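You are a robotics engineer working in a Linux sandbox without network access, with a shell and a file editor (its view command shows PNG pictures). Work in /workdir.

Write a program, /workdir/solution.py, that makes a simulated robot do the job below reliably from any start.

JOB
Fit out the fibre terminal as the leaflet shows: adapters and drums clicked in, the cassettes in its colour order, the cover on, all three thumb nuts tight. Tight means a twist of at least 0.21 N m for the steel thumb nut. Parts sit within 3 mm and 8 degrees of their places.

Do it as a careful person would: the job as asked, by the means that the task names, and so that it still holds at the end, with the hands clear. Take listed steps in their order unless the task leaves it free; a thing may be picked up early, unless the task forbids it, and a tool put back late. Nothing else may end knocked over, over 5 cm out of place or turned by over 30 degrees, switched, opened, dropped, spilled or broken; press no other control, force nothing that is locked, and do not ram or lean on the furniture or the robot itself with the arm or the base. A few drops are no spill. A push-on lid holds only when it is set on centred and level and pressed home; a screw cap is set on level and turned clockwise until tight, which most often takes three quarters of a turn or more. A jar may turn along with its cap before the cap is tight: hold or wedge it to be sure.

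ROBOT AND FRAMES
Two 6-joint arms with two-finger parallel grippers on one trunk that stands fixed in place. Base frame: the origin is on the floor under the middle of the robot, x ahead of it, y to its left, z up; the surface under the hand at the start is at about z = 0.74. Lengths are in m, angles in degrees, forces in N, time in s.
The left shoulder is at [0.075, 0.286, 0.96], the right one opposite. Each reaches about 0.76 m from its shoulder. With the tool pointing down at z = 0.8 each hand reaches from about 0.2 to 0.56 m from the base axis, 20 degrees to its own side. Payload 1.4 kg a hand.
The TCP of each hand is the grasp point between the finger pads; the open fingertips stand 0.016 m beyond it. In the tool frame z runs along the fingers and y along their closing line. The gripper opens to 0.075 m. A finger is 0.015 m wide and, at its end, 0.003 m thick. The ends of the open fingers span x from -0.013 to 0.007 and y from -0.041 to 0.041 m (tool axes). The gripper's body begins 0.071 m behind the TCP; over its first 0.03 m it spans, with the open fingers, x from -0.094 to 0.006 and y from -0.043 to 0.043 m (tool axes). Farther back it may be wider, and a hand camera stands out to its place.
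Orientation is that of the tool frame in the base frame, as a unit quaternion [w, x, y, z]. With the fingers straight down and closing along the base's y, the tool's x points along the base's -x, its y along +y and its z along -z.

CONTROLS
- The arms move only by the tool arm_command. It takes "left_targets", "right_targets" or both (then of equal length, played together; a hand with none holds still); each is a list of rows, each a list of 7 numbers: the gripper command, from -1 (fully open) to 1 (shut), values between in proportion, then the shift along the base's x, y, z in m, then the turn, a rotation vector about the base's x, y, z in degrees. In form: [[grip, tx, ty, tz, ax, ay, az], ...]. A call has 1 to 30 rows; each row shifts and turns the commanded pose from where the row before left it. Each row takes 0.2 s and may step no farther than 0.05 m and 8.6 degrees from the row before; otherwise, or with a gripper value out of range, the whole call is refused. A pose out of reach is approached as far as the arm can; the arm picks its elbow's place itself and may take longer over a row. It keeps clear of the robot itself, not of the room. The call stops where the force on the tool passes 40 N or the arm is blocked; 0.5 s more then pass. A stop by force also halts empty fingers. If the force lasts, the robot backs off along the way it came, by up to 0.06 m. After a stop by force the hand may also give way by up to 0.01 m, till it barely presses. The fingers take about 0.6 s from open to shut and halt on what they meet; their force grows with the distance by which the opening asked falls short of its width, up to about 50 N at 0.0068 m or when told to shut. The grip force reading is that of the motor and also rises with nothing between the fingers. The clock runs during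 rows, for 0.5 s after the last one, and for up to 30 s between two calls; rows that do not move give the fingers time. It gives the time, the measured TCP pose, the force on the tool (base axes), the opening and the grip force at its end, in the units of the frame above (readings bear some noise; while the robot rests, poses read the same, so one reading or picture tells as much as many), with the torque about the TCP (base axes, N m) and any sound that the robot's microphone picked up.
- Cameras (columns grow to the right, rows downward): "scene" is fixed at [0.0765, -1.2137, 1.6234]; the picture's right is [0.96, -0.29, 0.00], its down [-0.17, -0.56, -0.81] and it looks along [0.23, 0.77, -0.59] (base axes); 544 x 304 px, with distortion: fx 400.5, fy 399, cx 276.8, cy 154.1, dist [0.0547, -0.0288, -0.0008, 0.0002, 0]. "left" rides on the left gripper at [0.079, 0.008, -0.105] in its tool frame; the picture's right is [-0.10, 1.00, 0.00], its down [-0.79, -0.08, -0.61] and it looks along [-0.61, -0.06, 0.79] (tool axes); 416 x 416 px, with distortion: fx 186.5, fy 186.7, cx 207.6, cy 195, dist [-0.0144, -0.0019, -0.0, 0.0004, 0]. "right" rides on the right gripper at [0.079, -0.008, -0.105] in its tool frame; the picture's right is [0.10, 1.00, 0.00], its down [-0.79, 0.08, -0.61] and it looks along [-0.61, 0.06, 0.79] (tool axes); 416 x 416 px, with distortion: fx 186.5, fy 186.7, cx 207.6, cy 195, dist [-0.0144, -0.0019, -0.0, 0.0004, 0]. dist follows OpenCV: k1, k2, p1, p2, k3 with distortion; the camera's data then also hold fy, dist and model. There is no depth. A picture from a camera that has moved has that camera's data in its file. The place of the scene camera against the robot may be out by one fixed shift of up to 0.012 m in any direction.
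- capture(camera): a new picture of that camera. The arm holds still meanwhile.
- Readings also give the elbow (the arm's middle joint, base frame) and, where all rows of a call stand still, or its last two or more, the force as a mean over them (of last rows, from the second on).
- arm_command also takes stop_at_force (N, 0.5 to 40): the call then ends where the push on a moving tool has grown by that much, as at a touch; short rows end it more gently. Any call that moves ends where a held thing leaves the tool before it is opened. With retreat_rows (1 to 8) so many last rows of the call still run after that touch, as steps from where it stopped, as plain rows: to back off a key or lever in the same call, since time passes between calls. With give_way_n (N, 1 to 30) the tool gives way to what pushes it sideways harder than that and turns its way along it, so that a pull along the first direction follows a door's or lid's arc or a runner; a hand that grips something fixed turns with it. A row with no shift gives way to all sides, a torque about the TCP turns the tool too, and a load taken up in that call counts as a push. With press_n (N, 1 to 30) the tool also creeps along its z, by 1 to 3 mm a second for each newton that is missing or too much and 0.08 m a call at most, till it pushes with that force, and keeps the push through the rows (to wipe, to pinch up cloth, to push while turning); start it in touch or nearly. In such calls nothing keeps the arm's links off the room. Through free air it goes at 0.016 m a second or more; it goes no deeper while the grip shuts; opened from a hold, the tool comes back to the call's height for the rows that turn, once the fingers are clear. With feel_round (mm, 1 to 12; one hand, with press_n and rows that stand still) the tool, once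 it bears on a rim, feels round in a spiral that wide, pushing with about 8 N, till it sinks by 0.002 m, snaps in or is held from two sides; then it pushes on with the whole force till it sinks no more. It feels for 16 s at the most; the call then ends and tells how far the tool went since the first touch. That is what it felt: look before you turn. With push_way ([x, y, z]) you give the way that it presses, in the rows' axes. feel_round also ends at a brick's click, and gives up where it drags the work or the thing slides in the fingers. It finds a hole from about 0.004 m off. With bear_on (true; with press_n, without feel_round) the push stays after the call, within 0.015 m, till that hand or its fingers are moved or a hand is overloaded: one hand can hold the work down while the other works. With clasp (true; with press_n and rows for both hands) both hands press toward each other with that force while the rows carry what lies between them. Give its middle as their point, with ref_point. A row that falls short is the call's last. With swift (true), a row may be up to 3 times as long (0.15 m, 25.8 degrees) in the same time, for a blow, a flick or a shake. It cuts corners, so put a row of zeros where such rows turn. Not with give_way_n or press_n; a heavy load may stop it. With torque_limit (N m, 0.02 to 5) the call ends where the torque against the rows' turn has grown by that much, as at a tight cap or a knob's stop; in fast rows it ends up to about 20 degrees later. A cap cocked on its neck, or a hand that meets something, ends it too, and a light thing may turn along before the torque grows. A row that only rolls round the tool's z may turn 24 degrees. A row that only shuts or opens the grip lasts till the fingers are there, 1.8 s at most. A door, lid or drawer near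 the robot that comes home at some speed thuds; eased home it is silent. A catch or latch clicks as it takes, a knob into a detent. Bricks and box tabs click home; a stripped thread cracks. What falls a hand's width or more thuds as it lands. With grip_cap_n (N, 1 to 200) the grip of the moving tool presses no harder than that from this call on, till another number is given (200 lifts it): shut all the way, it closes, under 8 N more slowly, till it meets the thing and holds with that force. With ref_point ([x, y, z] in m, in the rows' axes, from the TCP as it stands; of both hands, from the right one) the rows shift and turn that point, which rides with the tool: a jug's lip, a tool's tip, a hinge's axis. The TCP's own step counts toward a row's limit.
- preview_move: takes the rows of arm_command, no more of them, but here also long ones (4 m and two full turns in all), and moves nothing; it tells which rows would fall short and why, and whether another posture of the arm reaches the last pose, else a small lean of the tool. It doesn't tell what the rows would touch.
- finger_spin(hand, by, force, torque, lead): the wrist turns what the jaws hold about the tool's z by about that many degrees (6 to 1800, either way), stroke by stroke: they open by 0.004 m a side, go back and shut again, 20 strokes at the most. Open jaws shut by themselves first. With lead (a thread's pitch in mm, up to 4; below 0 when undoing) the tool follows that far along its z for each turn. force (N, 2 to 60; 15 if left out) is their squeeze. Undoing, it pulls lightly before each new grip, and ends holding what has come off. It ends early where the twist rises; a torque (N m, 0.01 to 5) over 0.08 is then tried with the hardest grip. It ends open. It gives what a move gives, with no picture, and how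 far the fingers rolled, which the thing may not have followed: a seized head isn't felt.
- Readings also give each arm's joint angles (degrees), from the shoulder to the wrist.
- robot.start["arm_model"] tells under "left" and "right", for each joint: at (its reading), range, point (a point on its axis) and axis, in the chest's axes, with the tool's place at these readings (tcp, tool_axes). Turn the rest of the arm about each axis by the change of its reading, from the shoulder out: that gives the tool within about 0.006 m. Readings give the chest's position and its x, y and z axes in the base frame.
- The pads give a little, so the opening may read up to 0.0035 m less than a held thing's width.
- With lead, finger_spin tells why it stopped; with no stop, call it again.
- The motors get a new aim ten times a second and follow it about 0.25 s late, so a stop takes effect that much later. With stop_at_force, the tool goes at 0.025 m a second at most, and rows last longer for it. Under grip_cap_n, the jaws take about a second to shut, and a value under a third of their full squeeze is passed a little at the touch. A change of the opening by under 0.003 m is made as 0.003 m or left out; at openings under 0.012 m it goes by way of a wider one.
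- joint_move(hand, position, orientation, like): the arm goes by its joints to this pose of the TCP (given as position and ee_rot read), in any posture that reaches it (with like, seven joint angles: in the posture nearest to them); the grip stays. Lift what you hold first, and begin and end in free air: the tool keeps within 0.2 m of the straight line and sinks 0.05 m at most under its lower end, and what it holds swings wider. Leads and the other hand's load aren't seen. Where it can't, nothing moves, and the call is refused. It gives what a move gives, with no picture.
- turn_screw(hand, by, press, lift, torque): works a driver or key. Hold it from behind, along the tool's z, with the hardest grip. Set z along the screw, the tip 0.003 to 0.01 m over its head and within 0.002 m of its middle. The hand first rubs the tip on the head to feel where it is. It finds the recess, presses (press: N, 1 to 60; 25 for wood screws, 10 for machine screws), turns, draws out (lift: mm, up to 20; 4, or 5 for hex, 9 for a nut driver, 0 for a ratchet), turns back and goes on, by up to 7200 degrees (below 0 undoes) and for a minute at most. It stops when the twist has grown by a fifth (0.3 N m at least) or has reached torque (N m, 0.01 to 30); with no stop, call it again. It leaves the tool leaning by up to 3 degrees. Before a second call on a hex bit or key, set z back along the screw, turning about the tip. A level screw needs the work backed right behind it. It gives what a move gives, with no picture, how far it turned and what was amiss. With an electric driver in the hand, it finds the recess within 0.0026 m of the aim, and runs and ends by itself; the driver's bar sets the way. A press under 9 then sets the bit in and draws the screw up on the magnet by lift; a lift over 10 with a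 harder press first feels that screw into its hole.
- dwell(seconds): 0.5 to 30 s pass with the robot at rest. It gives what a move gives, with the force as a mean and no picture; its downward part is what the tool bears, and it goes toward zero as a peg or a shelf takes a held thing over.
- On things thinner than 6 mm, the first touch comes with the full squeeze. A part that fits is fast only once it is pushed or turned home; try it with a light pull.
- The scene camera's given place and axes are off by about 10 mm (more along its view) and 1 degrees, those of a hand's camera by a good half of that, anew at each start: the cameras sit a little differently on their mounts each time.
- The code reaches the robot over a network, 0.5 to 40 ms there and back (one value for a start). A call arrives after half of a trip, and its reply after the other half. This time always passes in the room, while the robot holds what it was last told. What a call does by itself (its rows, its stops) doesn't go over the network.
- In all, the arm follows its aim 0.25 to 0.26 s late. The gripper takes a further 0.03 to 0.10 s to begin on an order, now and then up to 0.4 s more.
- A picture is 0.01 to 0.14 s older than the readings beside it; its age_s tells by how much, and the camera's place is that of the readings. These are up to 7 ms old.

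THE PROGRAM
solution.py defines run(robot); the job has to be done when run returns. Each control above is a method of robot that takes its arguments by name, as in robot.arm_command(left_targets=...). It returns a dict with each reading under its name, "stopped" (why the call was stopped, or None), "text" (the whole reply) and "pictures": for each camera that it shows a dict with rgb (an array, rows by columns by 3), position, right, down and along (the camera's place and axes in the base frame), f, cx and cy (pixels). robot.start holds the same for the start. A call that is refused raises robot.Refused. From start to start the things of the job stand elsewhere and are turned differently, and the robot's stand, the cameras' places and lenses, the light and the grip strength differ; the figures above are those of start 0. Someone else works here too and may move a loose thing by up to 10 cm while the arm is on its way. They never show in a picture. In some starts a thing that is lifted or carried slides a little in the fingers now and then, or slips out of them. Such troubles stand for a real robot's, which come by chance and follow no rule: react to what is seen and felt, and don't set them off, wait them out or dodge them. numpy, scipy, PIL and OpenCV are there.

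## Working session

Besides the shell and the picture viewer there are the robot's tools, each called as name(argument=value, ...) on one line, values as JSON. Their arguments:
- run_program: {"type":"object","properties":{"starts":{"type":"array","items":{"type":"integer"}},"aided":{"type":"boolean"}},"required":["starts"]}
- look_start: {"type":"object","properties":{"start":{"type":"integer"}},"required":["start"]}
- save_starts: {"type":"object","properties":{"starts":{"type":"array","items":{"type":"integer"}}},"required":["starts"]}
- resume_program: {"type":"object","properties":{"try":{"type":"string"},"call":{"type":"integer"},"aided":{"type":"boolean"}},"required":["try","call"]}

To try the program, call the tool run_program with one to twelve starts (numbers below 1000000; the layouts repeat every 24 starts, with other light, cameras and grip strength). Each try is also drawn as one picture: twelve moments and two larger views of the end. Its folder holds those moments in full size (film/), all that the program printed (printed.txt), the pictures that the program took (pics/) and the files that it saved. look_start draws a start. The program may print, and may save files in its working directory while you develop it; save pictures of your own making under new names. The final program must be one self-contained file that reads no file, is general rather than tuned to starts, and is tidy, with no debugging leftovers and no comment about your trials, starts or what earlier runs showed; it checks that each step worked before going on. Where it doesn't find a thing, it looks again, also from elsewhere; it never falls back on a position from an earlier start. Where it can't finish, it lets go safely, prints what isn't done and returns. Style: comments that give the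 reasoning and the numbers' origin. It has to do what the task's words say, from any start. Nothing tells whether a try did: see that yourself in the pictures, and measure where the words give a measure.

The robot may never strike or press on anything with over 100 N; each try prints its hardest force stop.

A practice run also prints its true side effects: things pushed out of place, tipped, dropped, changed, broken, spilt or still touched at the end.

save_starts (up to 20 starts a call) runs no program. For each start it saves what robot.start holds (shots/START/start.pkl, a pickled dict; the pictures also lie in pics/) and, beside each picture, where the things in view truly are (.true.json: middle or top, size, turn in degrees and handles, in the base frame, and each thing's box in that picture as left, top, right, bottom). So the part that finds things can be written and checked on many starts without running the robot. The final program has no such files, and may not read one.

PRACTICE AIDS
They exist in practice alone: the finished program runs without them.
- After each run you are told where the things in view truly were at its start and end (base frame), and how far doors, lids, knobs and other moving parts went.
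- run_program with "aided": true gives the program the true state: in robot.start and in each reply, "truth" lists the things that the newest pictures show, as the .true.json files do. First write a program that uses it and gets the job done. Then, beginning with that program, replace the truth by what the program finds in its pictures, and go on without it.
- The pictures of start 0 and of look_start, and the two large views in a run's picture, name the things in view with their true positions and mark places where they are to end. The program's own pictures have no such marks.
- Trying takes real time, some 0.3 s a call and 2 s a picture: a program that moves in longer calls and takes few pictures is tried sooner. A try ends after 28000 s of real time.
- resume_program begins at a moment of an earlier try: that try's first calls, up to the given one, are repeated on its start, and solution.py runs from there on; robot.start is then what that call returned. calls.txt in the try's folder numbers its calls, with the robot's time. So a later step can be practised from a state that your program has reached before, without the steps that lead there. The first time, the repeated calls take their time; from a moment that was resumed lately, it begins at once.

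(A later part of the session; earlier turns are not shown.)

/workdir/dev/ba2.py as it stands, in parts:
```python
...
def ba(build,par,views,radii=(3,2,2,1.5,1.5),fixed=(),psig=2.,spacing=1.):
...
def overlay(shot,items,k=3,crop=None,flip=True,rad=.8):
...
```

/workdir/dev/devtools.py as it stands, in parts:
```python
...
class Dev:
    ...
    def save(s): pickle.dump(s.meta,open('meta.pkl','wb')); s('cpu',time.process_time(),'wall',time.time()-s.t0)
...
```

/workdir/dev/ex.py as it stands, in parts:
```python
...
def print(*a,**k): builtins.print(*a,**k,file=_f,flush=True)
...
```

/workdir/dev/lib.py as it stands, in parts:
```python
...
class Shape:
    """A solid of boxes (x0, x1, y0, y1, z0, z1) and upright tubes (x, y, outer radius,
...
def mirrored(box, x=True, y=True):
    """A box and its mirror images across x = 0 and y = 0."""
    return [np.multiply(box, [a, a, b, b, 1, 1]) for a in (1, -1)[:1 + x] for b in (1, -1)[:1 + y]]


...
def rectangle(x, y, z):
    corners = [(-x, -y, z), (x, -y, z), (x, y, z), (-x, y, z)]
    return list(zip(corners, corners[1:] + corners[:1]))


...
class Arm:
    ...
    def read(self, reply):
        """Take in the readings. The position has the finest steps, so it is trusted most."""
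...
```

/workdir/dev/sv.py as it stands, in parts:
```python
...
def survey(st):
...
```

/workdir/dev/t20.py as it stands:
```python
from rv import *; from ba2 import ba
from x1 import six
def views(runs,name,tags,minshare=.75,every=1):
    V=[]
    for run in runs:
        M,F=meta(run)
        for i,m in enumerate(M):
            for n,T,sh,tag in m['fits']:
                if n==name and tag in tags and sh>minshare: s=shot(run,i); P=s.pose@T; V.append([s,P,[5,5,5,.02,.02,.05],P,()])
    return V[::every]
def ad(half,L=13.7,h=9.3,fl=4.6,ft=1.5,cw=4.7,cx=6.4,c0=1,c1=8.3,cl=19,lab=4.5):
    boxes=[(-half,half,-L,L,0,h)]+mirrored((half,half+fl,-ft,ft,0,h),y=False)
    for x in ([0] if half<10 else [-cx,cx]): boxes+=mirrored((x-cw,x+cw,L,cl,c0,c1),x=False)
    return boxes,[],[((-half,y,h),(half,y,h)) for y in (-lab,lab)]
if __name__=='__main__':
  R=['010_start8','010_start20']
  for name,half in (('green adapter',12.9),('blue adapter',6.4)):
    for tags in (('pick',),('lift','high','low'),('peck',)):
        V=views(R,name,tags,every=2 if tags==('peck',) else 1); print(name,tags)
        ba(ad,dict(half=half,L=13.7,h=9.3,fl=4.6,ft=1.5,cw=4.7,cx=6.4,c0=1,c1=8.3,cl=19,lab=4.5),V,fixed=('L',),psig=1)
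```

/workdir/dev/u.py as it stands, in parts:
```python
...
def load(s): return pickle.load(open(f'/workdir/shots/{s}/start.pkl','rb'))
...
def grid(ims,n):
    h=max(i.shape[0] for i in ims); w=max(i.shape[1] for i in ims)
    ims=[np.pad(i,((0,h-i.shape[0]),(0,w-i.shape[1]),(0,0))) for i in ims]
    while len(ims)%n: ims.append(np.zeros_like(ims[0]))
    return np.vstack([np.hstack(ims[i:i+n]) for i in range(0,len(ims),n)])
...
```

View /workdir/v/a.png

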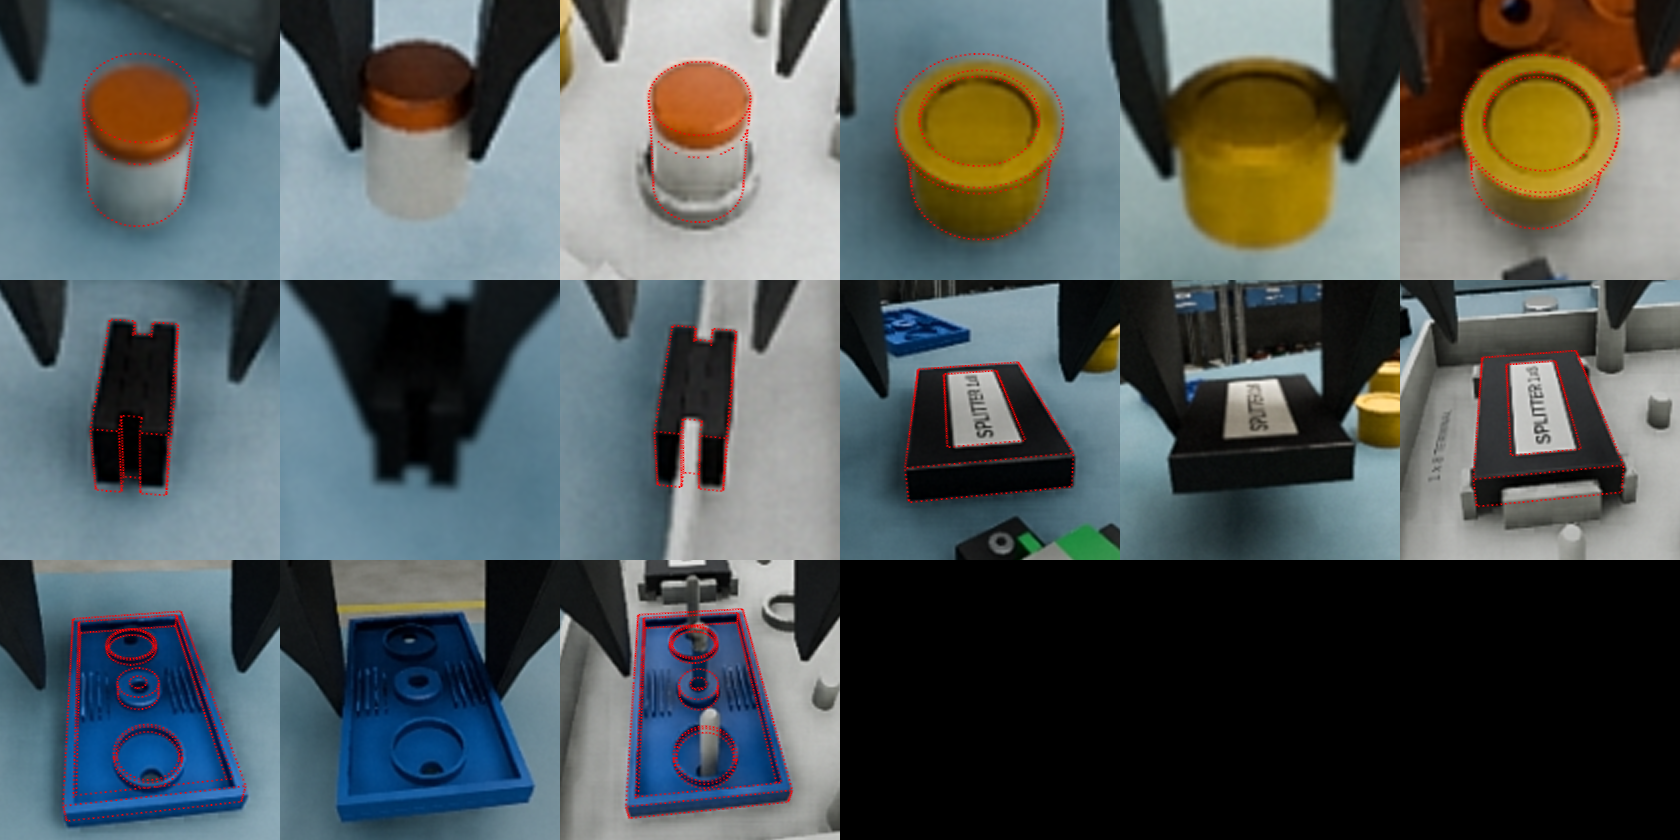

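```bash
cd /workdir/dev; export OMP_NUM_THREADS=1 OPENBLAS_NUM_THREADS=1; cat > t27.py <<'E'
from t20 import *
R=[f'011_start{s}' for s in (96,99,100,101,104,110,111,112,114,115,118)]+['010_start8','010_start20']
def cas(t=3,f=2,hr=8,hi=3.5,hz=9,rx=30,ro=12,ri=11,rz=5,pr=3.3,h=9):
    b=[(-50,50,-28,28,0,f)]+mirrored((-50,50,28-t,28,f,h),x=False)+mirrored((50-t,50,t-28,28-t,f,h),y=False)
    return b,[(0,0,hr,hi,f,hz)]+[(x,0,ro,ri,f,rz) for x in (-rx,rx)],[]
def spl(lx=30,ly=11,h=12): return [(-40,40,-25,25,0,h)],[],rectangle(lx,ly,h)
def cap(r=11,c=23,rc=11.2,h=30): return [],[(0,0,r,0,0,c),(0,0,rc,0,c,h)],[]
def drum(r=15,f=20,ro=16.7,ri=12,h=22,b=20): return [],[(0,0,r,0,0,f),(0,0,ro,ri,f,h)],[]
def gro(w=10.8,g=2,L=14.5,h=22,t=7.5): return [(-w,w,-g,g,0,h)]+mirrored((-L,L,g,t,0,h),x=False),[],[]
def cov(hx=35,hy=7,top=33,lx=30,ly=8,lc=85,ht=57,foot=0):
    lab=np.array(rectangle(lx,ly,top)); return [(-hx,hx,-hy,hy,top,ht)],[],rectangle(130,105,top)+rectangle(130,105,foot)+[*lab+[0,lc,0],*lab-[0,lc,0]]
import inspect
D=lambda f:{k:p.default for k,p in inspect.signature(f).parameters.items()}
for names,f,fixed,ms in ((['blue cassette','orange cassette'],cas,('pr','h'),.6),(['splitter'],spl,('h',),.5),(['capsule'],cap,('h','r'),.55),(['drum'],drum,('h','b'),.6),(['grommet'],gro,('h',),.7),(['cover'],cov,('ht',),.38)):
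    V=sum([views(R,n,('pick','near','lift','high','after'),ms) for n in names],[]); V=V[::len(V)//24+1]; print(names)
    ba(f,D(f),V,fixed=fixed,psig=1.5,spacing=3 if f is cov else 1.5 if f in(cas,spl) else 1,radii=(3,3,2,2,1.5,1.5))
    if f is cov: cv=V
save('a',grid([cv[i][0].rgb[::-1,::-1] for i in range(0,len(cv),max(1,len(cv)//4))][:4],4))
E
python t27.py
```

```text
['blue cassette', 'orange cassette']
t=2.84(0.02) f=4.11(0.05) hr=9.33(0.05) hi=3.72(0.08) hz=8.64(0.07) rx=30.95(0.03) ro=12.66(0.03) ri=10.95(0.03) rz=4.31(0.05)
inl [0.6 0.7 0.8 0.8 0.9] 21
['splitter']
lx=31.97(0.11) ly=10.88(0.04)
inl [0.8 0.8 1.  1.  1. ] 11
['capsule']
c=23.00(1.50) rc=10.97(0.08)
inl [0.6 0.8 0.8 0.9 1. ] 17
['drum']
r=14.45(0.09) f=19.32(0.09) ro=16.34(0.08) ri=12.09(0.07)
inl [0.6 0.8 0.8 0.9 0.9] 21
['grommet']
w=10.35(0.13) g=2.10(0.04) L=13.88(0.13) t=7.54(0.05)
inl [0.8 0.9 0.9 0.9 1. ] 23
['cover']
hx=35.15(0.11) hy=6.75(0.05) top=34.24(0.16) lx=30.27(0.09) ly=7.61(0.05) lc=83.80(0.07) foot=-0.01(0.18)
inl [0.4 0.6 0.7 0.8 0.9] 22
```

```bash
cd /workdir/dev; export OMP_NUM_THREADS=1 OPENBLAS_NUM_THREADS=1; grep -n -E "cover" ../runs/011_start{96,118}/log.txt | cut -c1-140 | head -20; python rv.py 011_start96 83 85 86 92 k=2 crop=900 raw=1 n=2
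```

```text
../runs/011_start96/log.txt:160:[315s p82] ==== cover right 8 3.54 0.0 180.0
../runs/011_start96/log.txt:161:[323s p83] seen cover [ 0.6  0.5 -0.8 -0.3  0.1  1. ] 0.58
../runs/011_start96/log.txt:168:[338s p87] LAND cover True [2.1 1.6 5.6 0.5 0.1 0.3] 
../runs/011_start96/log.txt:170:[341s p87] LAND cover False [-1.3  0.  10.7  0.8  0.1  0.2] 
../runs/011_start96/log.txt:173:[344s p88] ENTER cover wig True 3.6 [-1.   0.2 10.9] [-0.9  3.1  3.9] 
../runs/011_start96/log.txt:175:[348s p88] LAND cover True [0.6 3.7 7.2 1.2 0.1 0.1] 
../runs/011_start96/log.txt:182:[353s p92] RESULT cover [ 0.1 -0.7 -2.7  0.2 -0.8 -0.4] 0.65 0.66
../runs/011_start118/log.txt:71:[218s p47] ==== cover right 8 3.6 180.0 180.0
../runs/011_start118/log.txt:72:[223s p48] seen cover [-2.6  6.9 -0.6 -0.  -0.1 -1.5] 0.51
../runs/011_start118/log.txt:79:[240s p52] LAND cover False [ 2.5  0.7  9.9  0.5 -0.  -0. ] 
../runs/011_start118/log.txt:82:[250s p53] ENTER cover peck True 10.6 [ 1.7  0.4 10.9] [ 2.5  0.7 11.2] [ 1.5  1.  10.9] [ 2.1  0.5 11. ] [ 
../runs/011_start118/log.txt:84:[254s p53] LAND cover True [-0.3  1.4  7.6  0.9  0.3 -0.1] 
../runs/011_start118/log.txt:86:[256s p53] LAND cover False [ 1.5  2.  11.7  0.6  0.2 -0. ] 
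../runs/011_start118/log.txt:90:[276s p54] ENTER cover feel True 19.3 [ 2.   1.8 10.9] [ 1.7 -2.8 -1.3] [ 2.2 -2.5 -0.7] 
../runs/011_start118/log.txt:97:[282s p58] RESULT cover [ 0.   0.2  0.   0.   0.2 -0. ] 0.69 0.67
```

View /workdir/v/a.png

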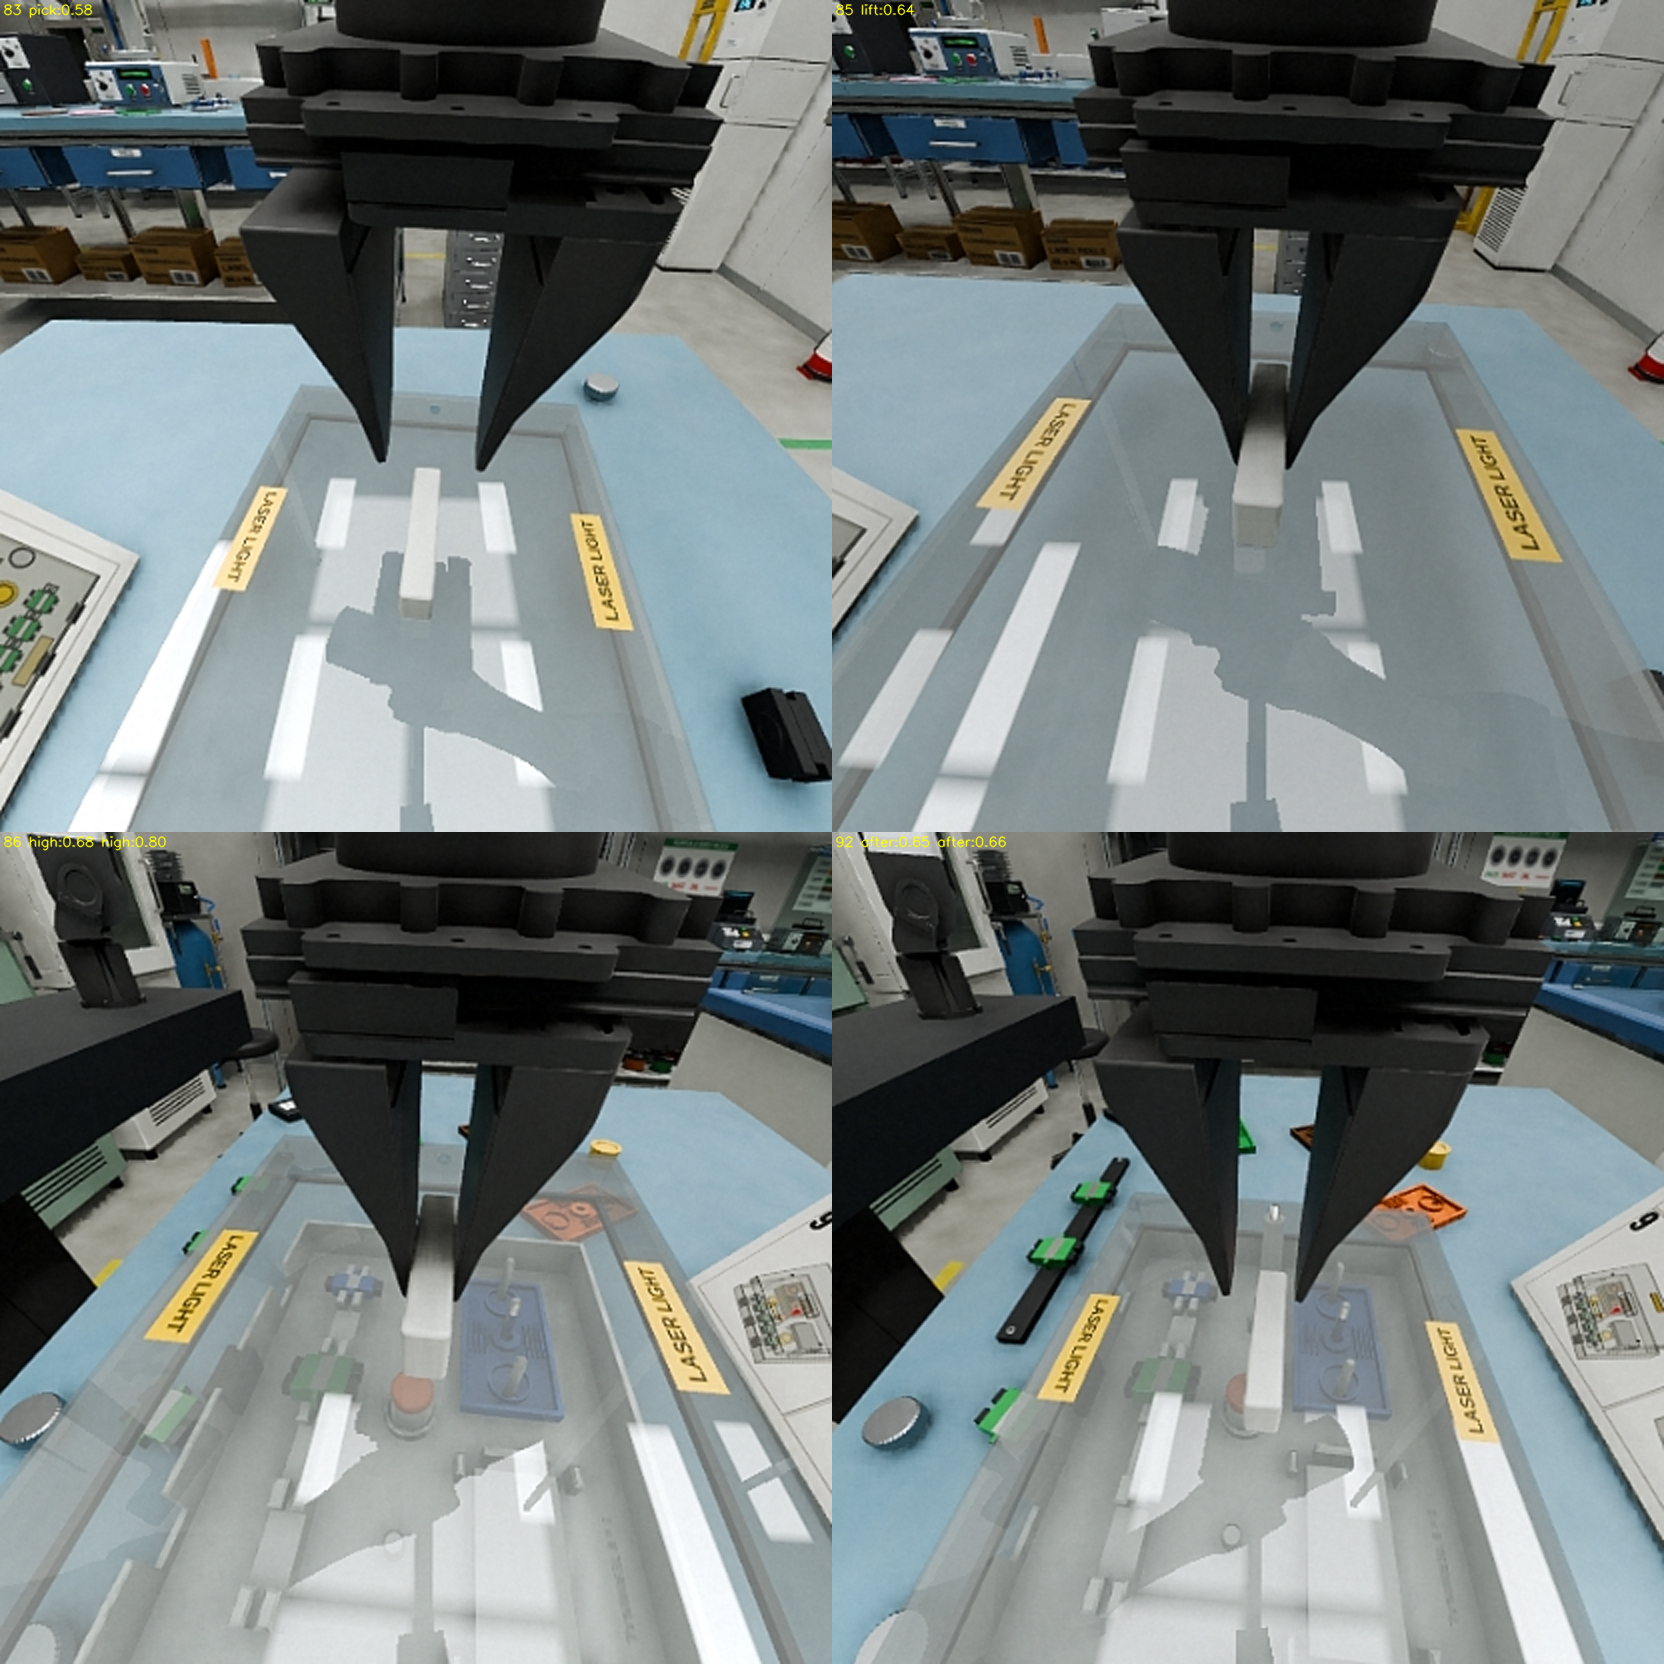

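```bash
cd /workdir/dev; export OMP_NUM_THREADS=1 OPENBLAS_NUM_THREADS=1; cat > t28.py <<'E'
exec(open('t27.py').read().split("for names,f")[0])
import ba2
ims=[]
for init in (dict(f=1.6,rz=6.5,rx=29,hr=7,ro=12.5,ri=11.3,t=2.8),dict(f=2,rz=8,rx=28,hr=7.5,ro=12.5,ri=11.3,t=2.8)):
    V=sum([views(R,n,('near','lift','high'),.7) for n in ['blue cassette','orange cassette']],[])
    for v in V: v[2]=[.3,.3,.3,.003,.003,.003]
    p=ba(cas,{**D(cas),**init},V,fixed=('pr','h'),psig=1.5,spacing=1.5,radii=(2,2,1.5,1.5,1.5,1.5))
    ims+=[overlay(V[i][0],[(Shape(*cas(**p)),V[i][1])],4,560,rad=.5) for i in (0,)]
ims.append(overlay(V[0][0],[(Shape(*cas(**p)),V[0][1])],4,560,rad=0))
V=views(R,'cover',('pick','near','lift','high','after'),.38); ba(cov,{**D(cov),'top':33.1},V,fixed=('ht','top','foot'),psig=1.5,spacing=3,radii=(3,3,2,2,1.5,1.5))
s=cv2.imread('/workdir/shots/7/pics/000_scene.png') if os.path.exists('/workdir/shots/7/pics/000_scene.png') else None
s=load(7)['pictures']['scene']['rgb']; ims.append(up(s[40:300,240:520],2))
from sv import survey
H,T,S=survey(101); ims.append(S[10].rgb[::-1,::-1]); ims.append(S[5].rgb[::-1,::-1])
save('a',grid(ims,3))
E
python t28.py
```

```text
t=2.89(0.03) f=2.59(0.12) hr=9.13(0.08) hi=3.65(0.11) hz=8.14(0.11) rx=29.53(0.91) ro=11.52(0.22) ri=11.30(1.50) rz=6.50(1.50)
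inl [0.7 0.8 0.8 0.8 0.9] 8
t=2.90(0.03) f=3.02(0.10) hr=9.20(0.08) hi=3.63(0.11) hz=8.11(0.11) rx=28.67(0.08) ro=11.38(0.06) ri=11.37(0.07) rz=7.57(0.09)
inl [0.7 0.7 0.7 0.8 0.8] 8
hx=35.09(0.16) hy=6.68(0.04) lx=30.19(0.08) ly=7.22(0.06) lc=84.23(0.06)
inl [0.4 0.5 0.7 0.7 0.8] 22
```

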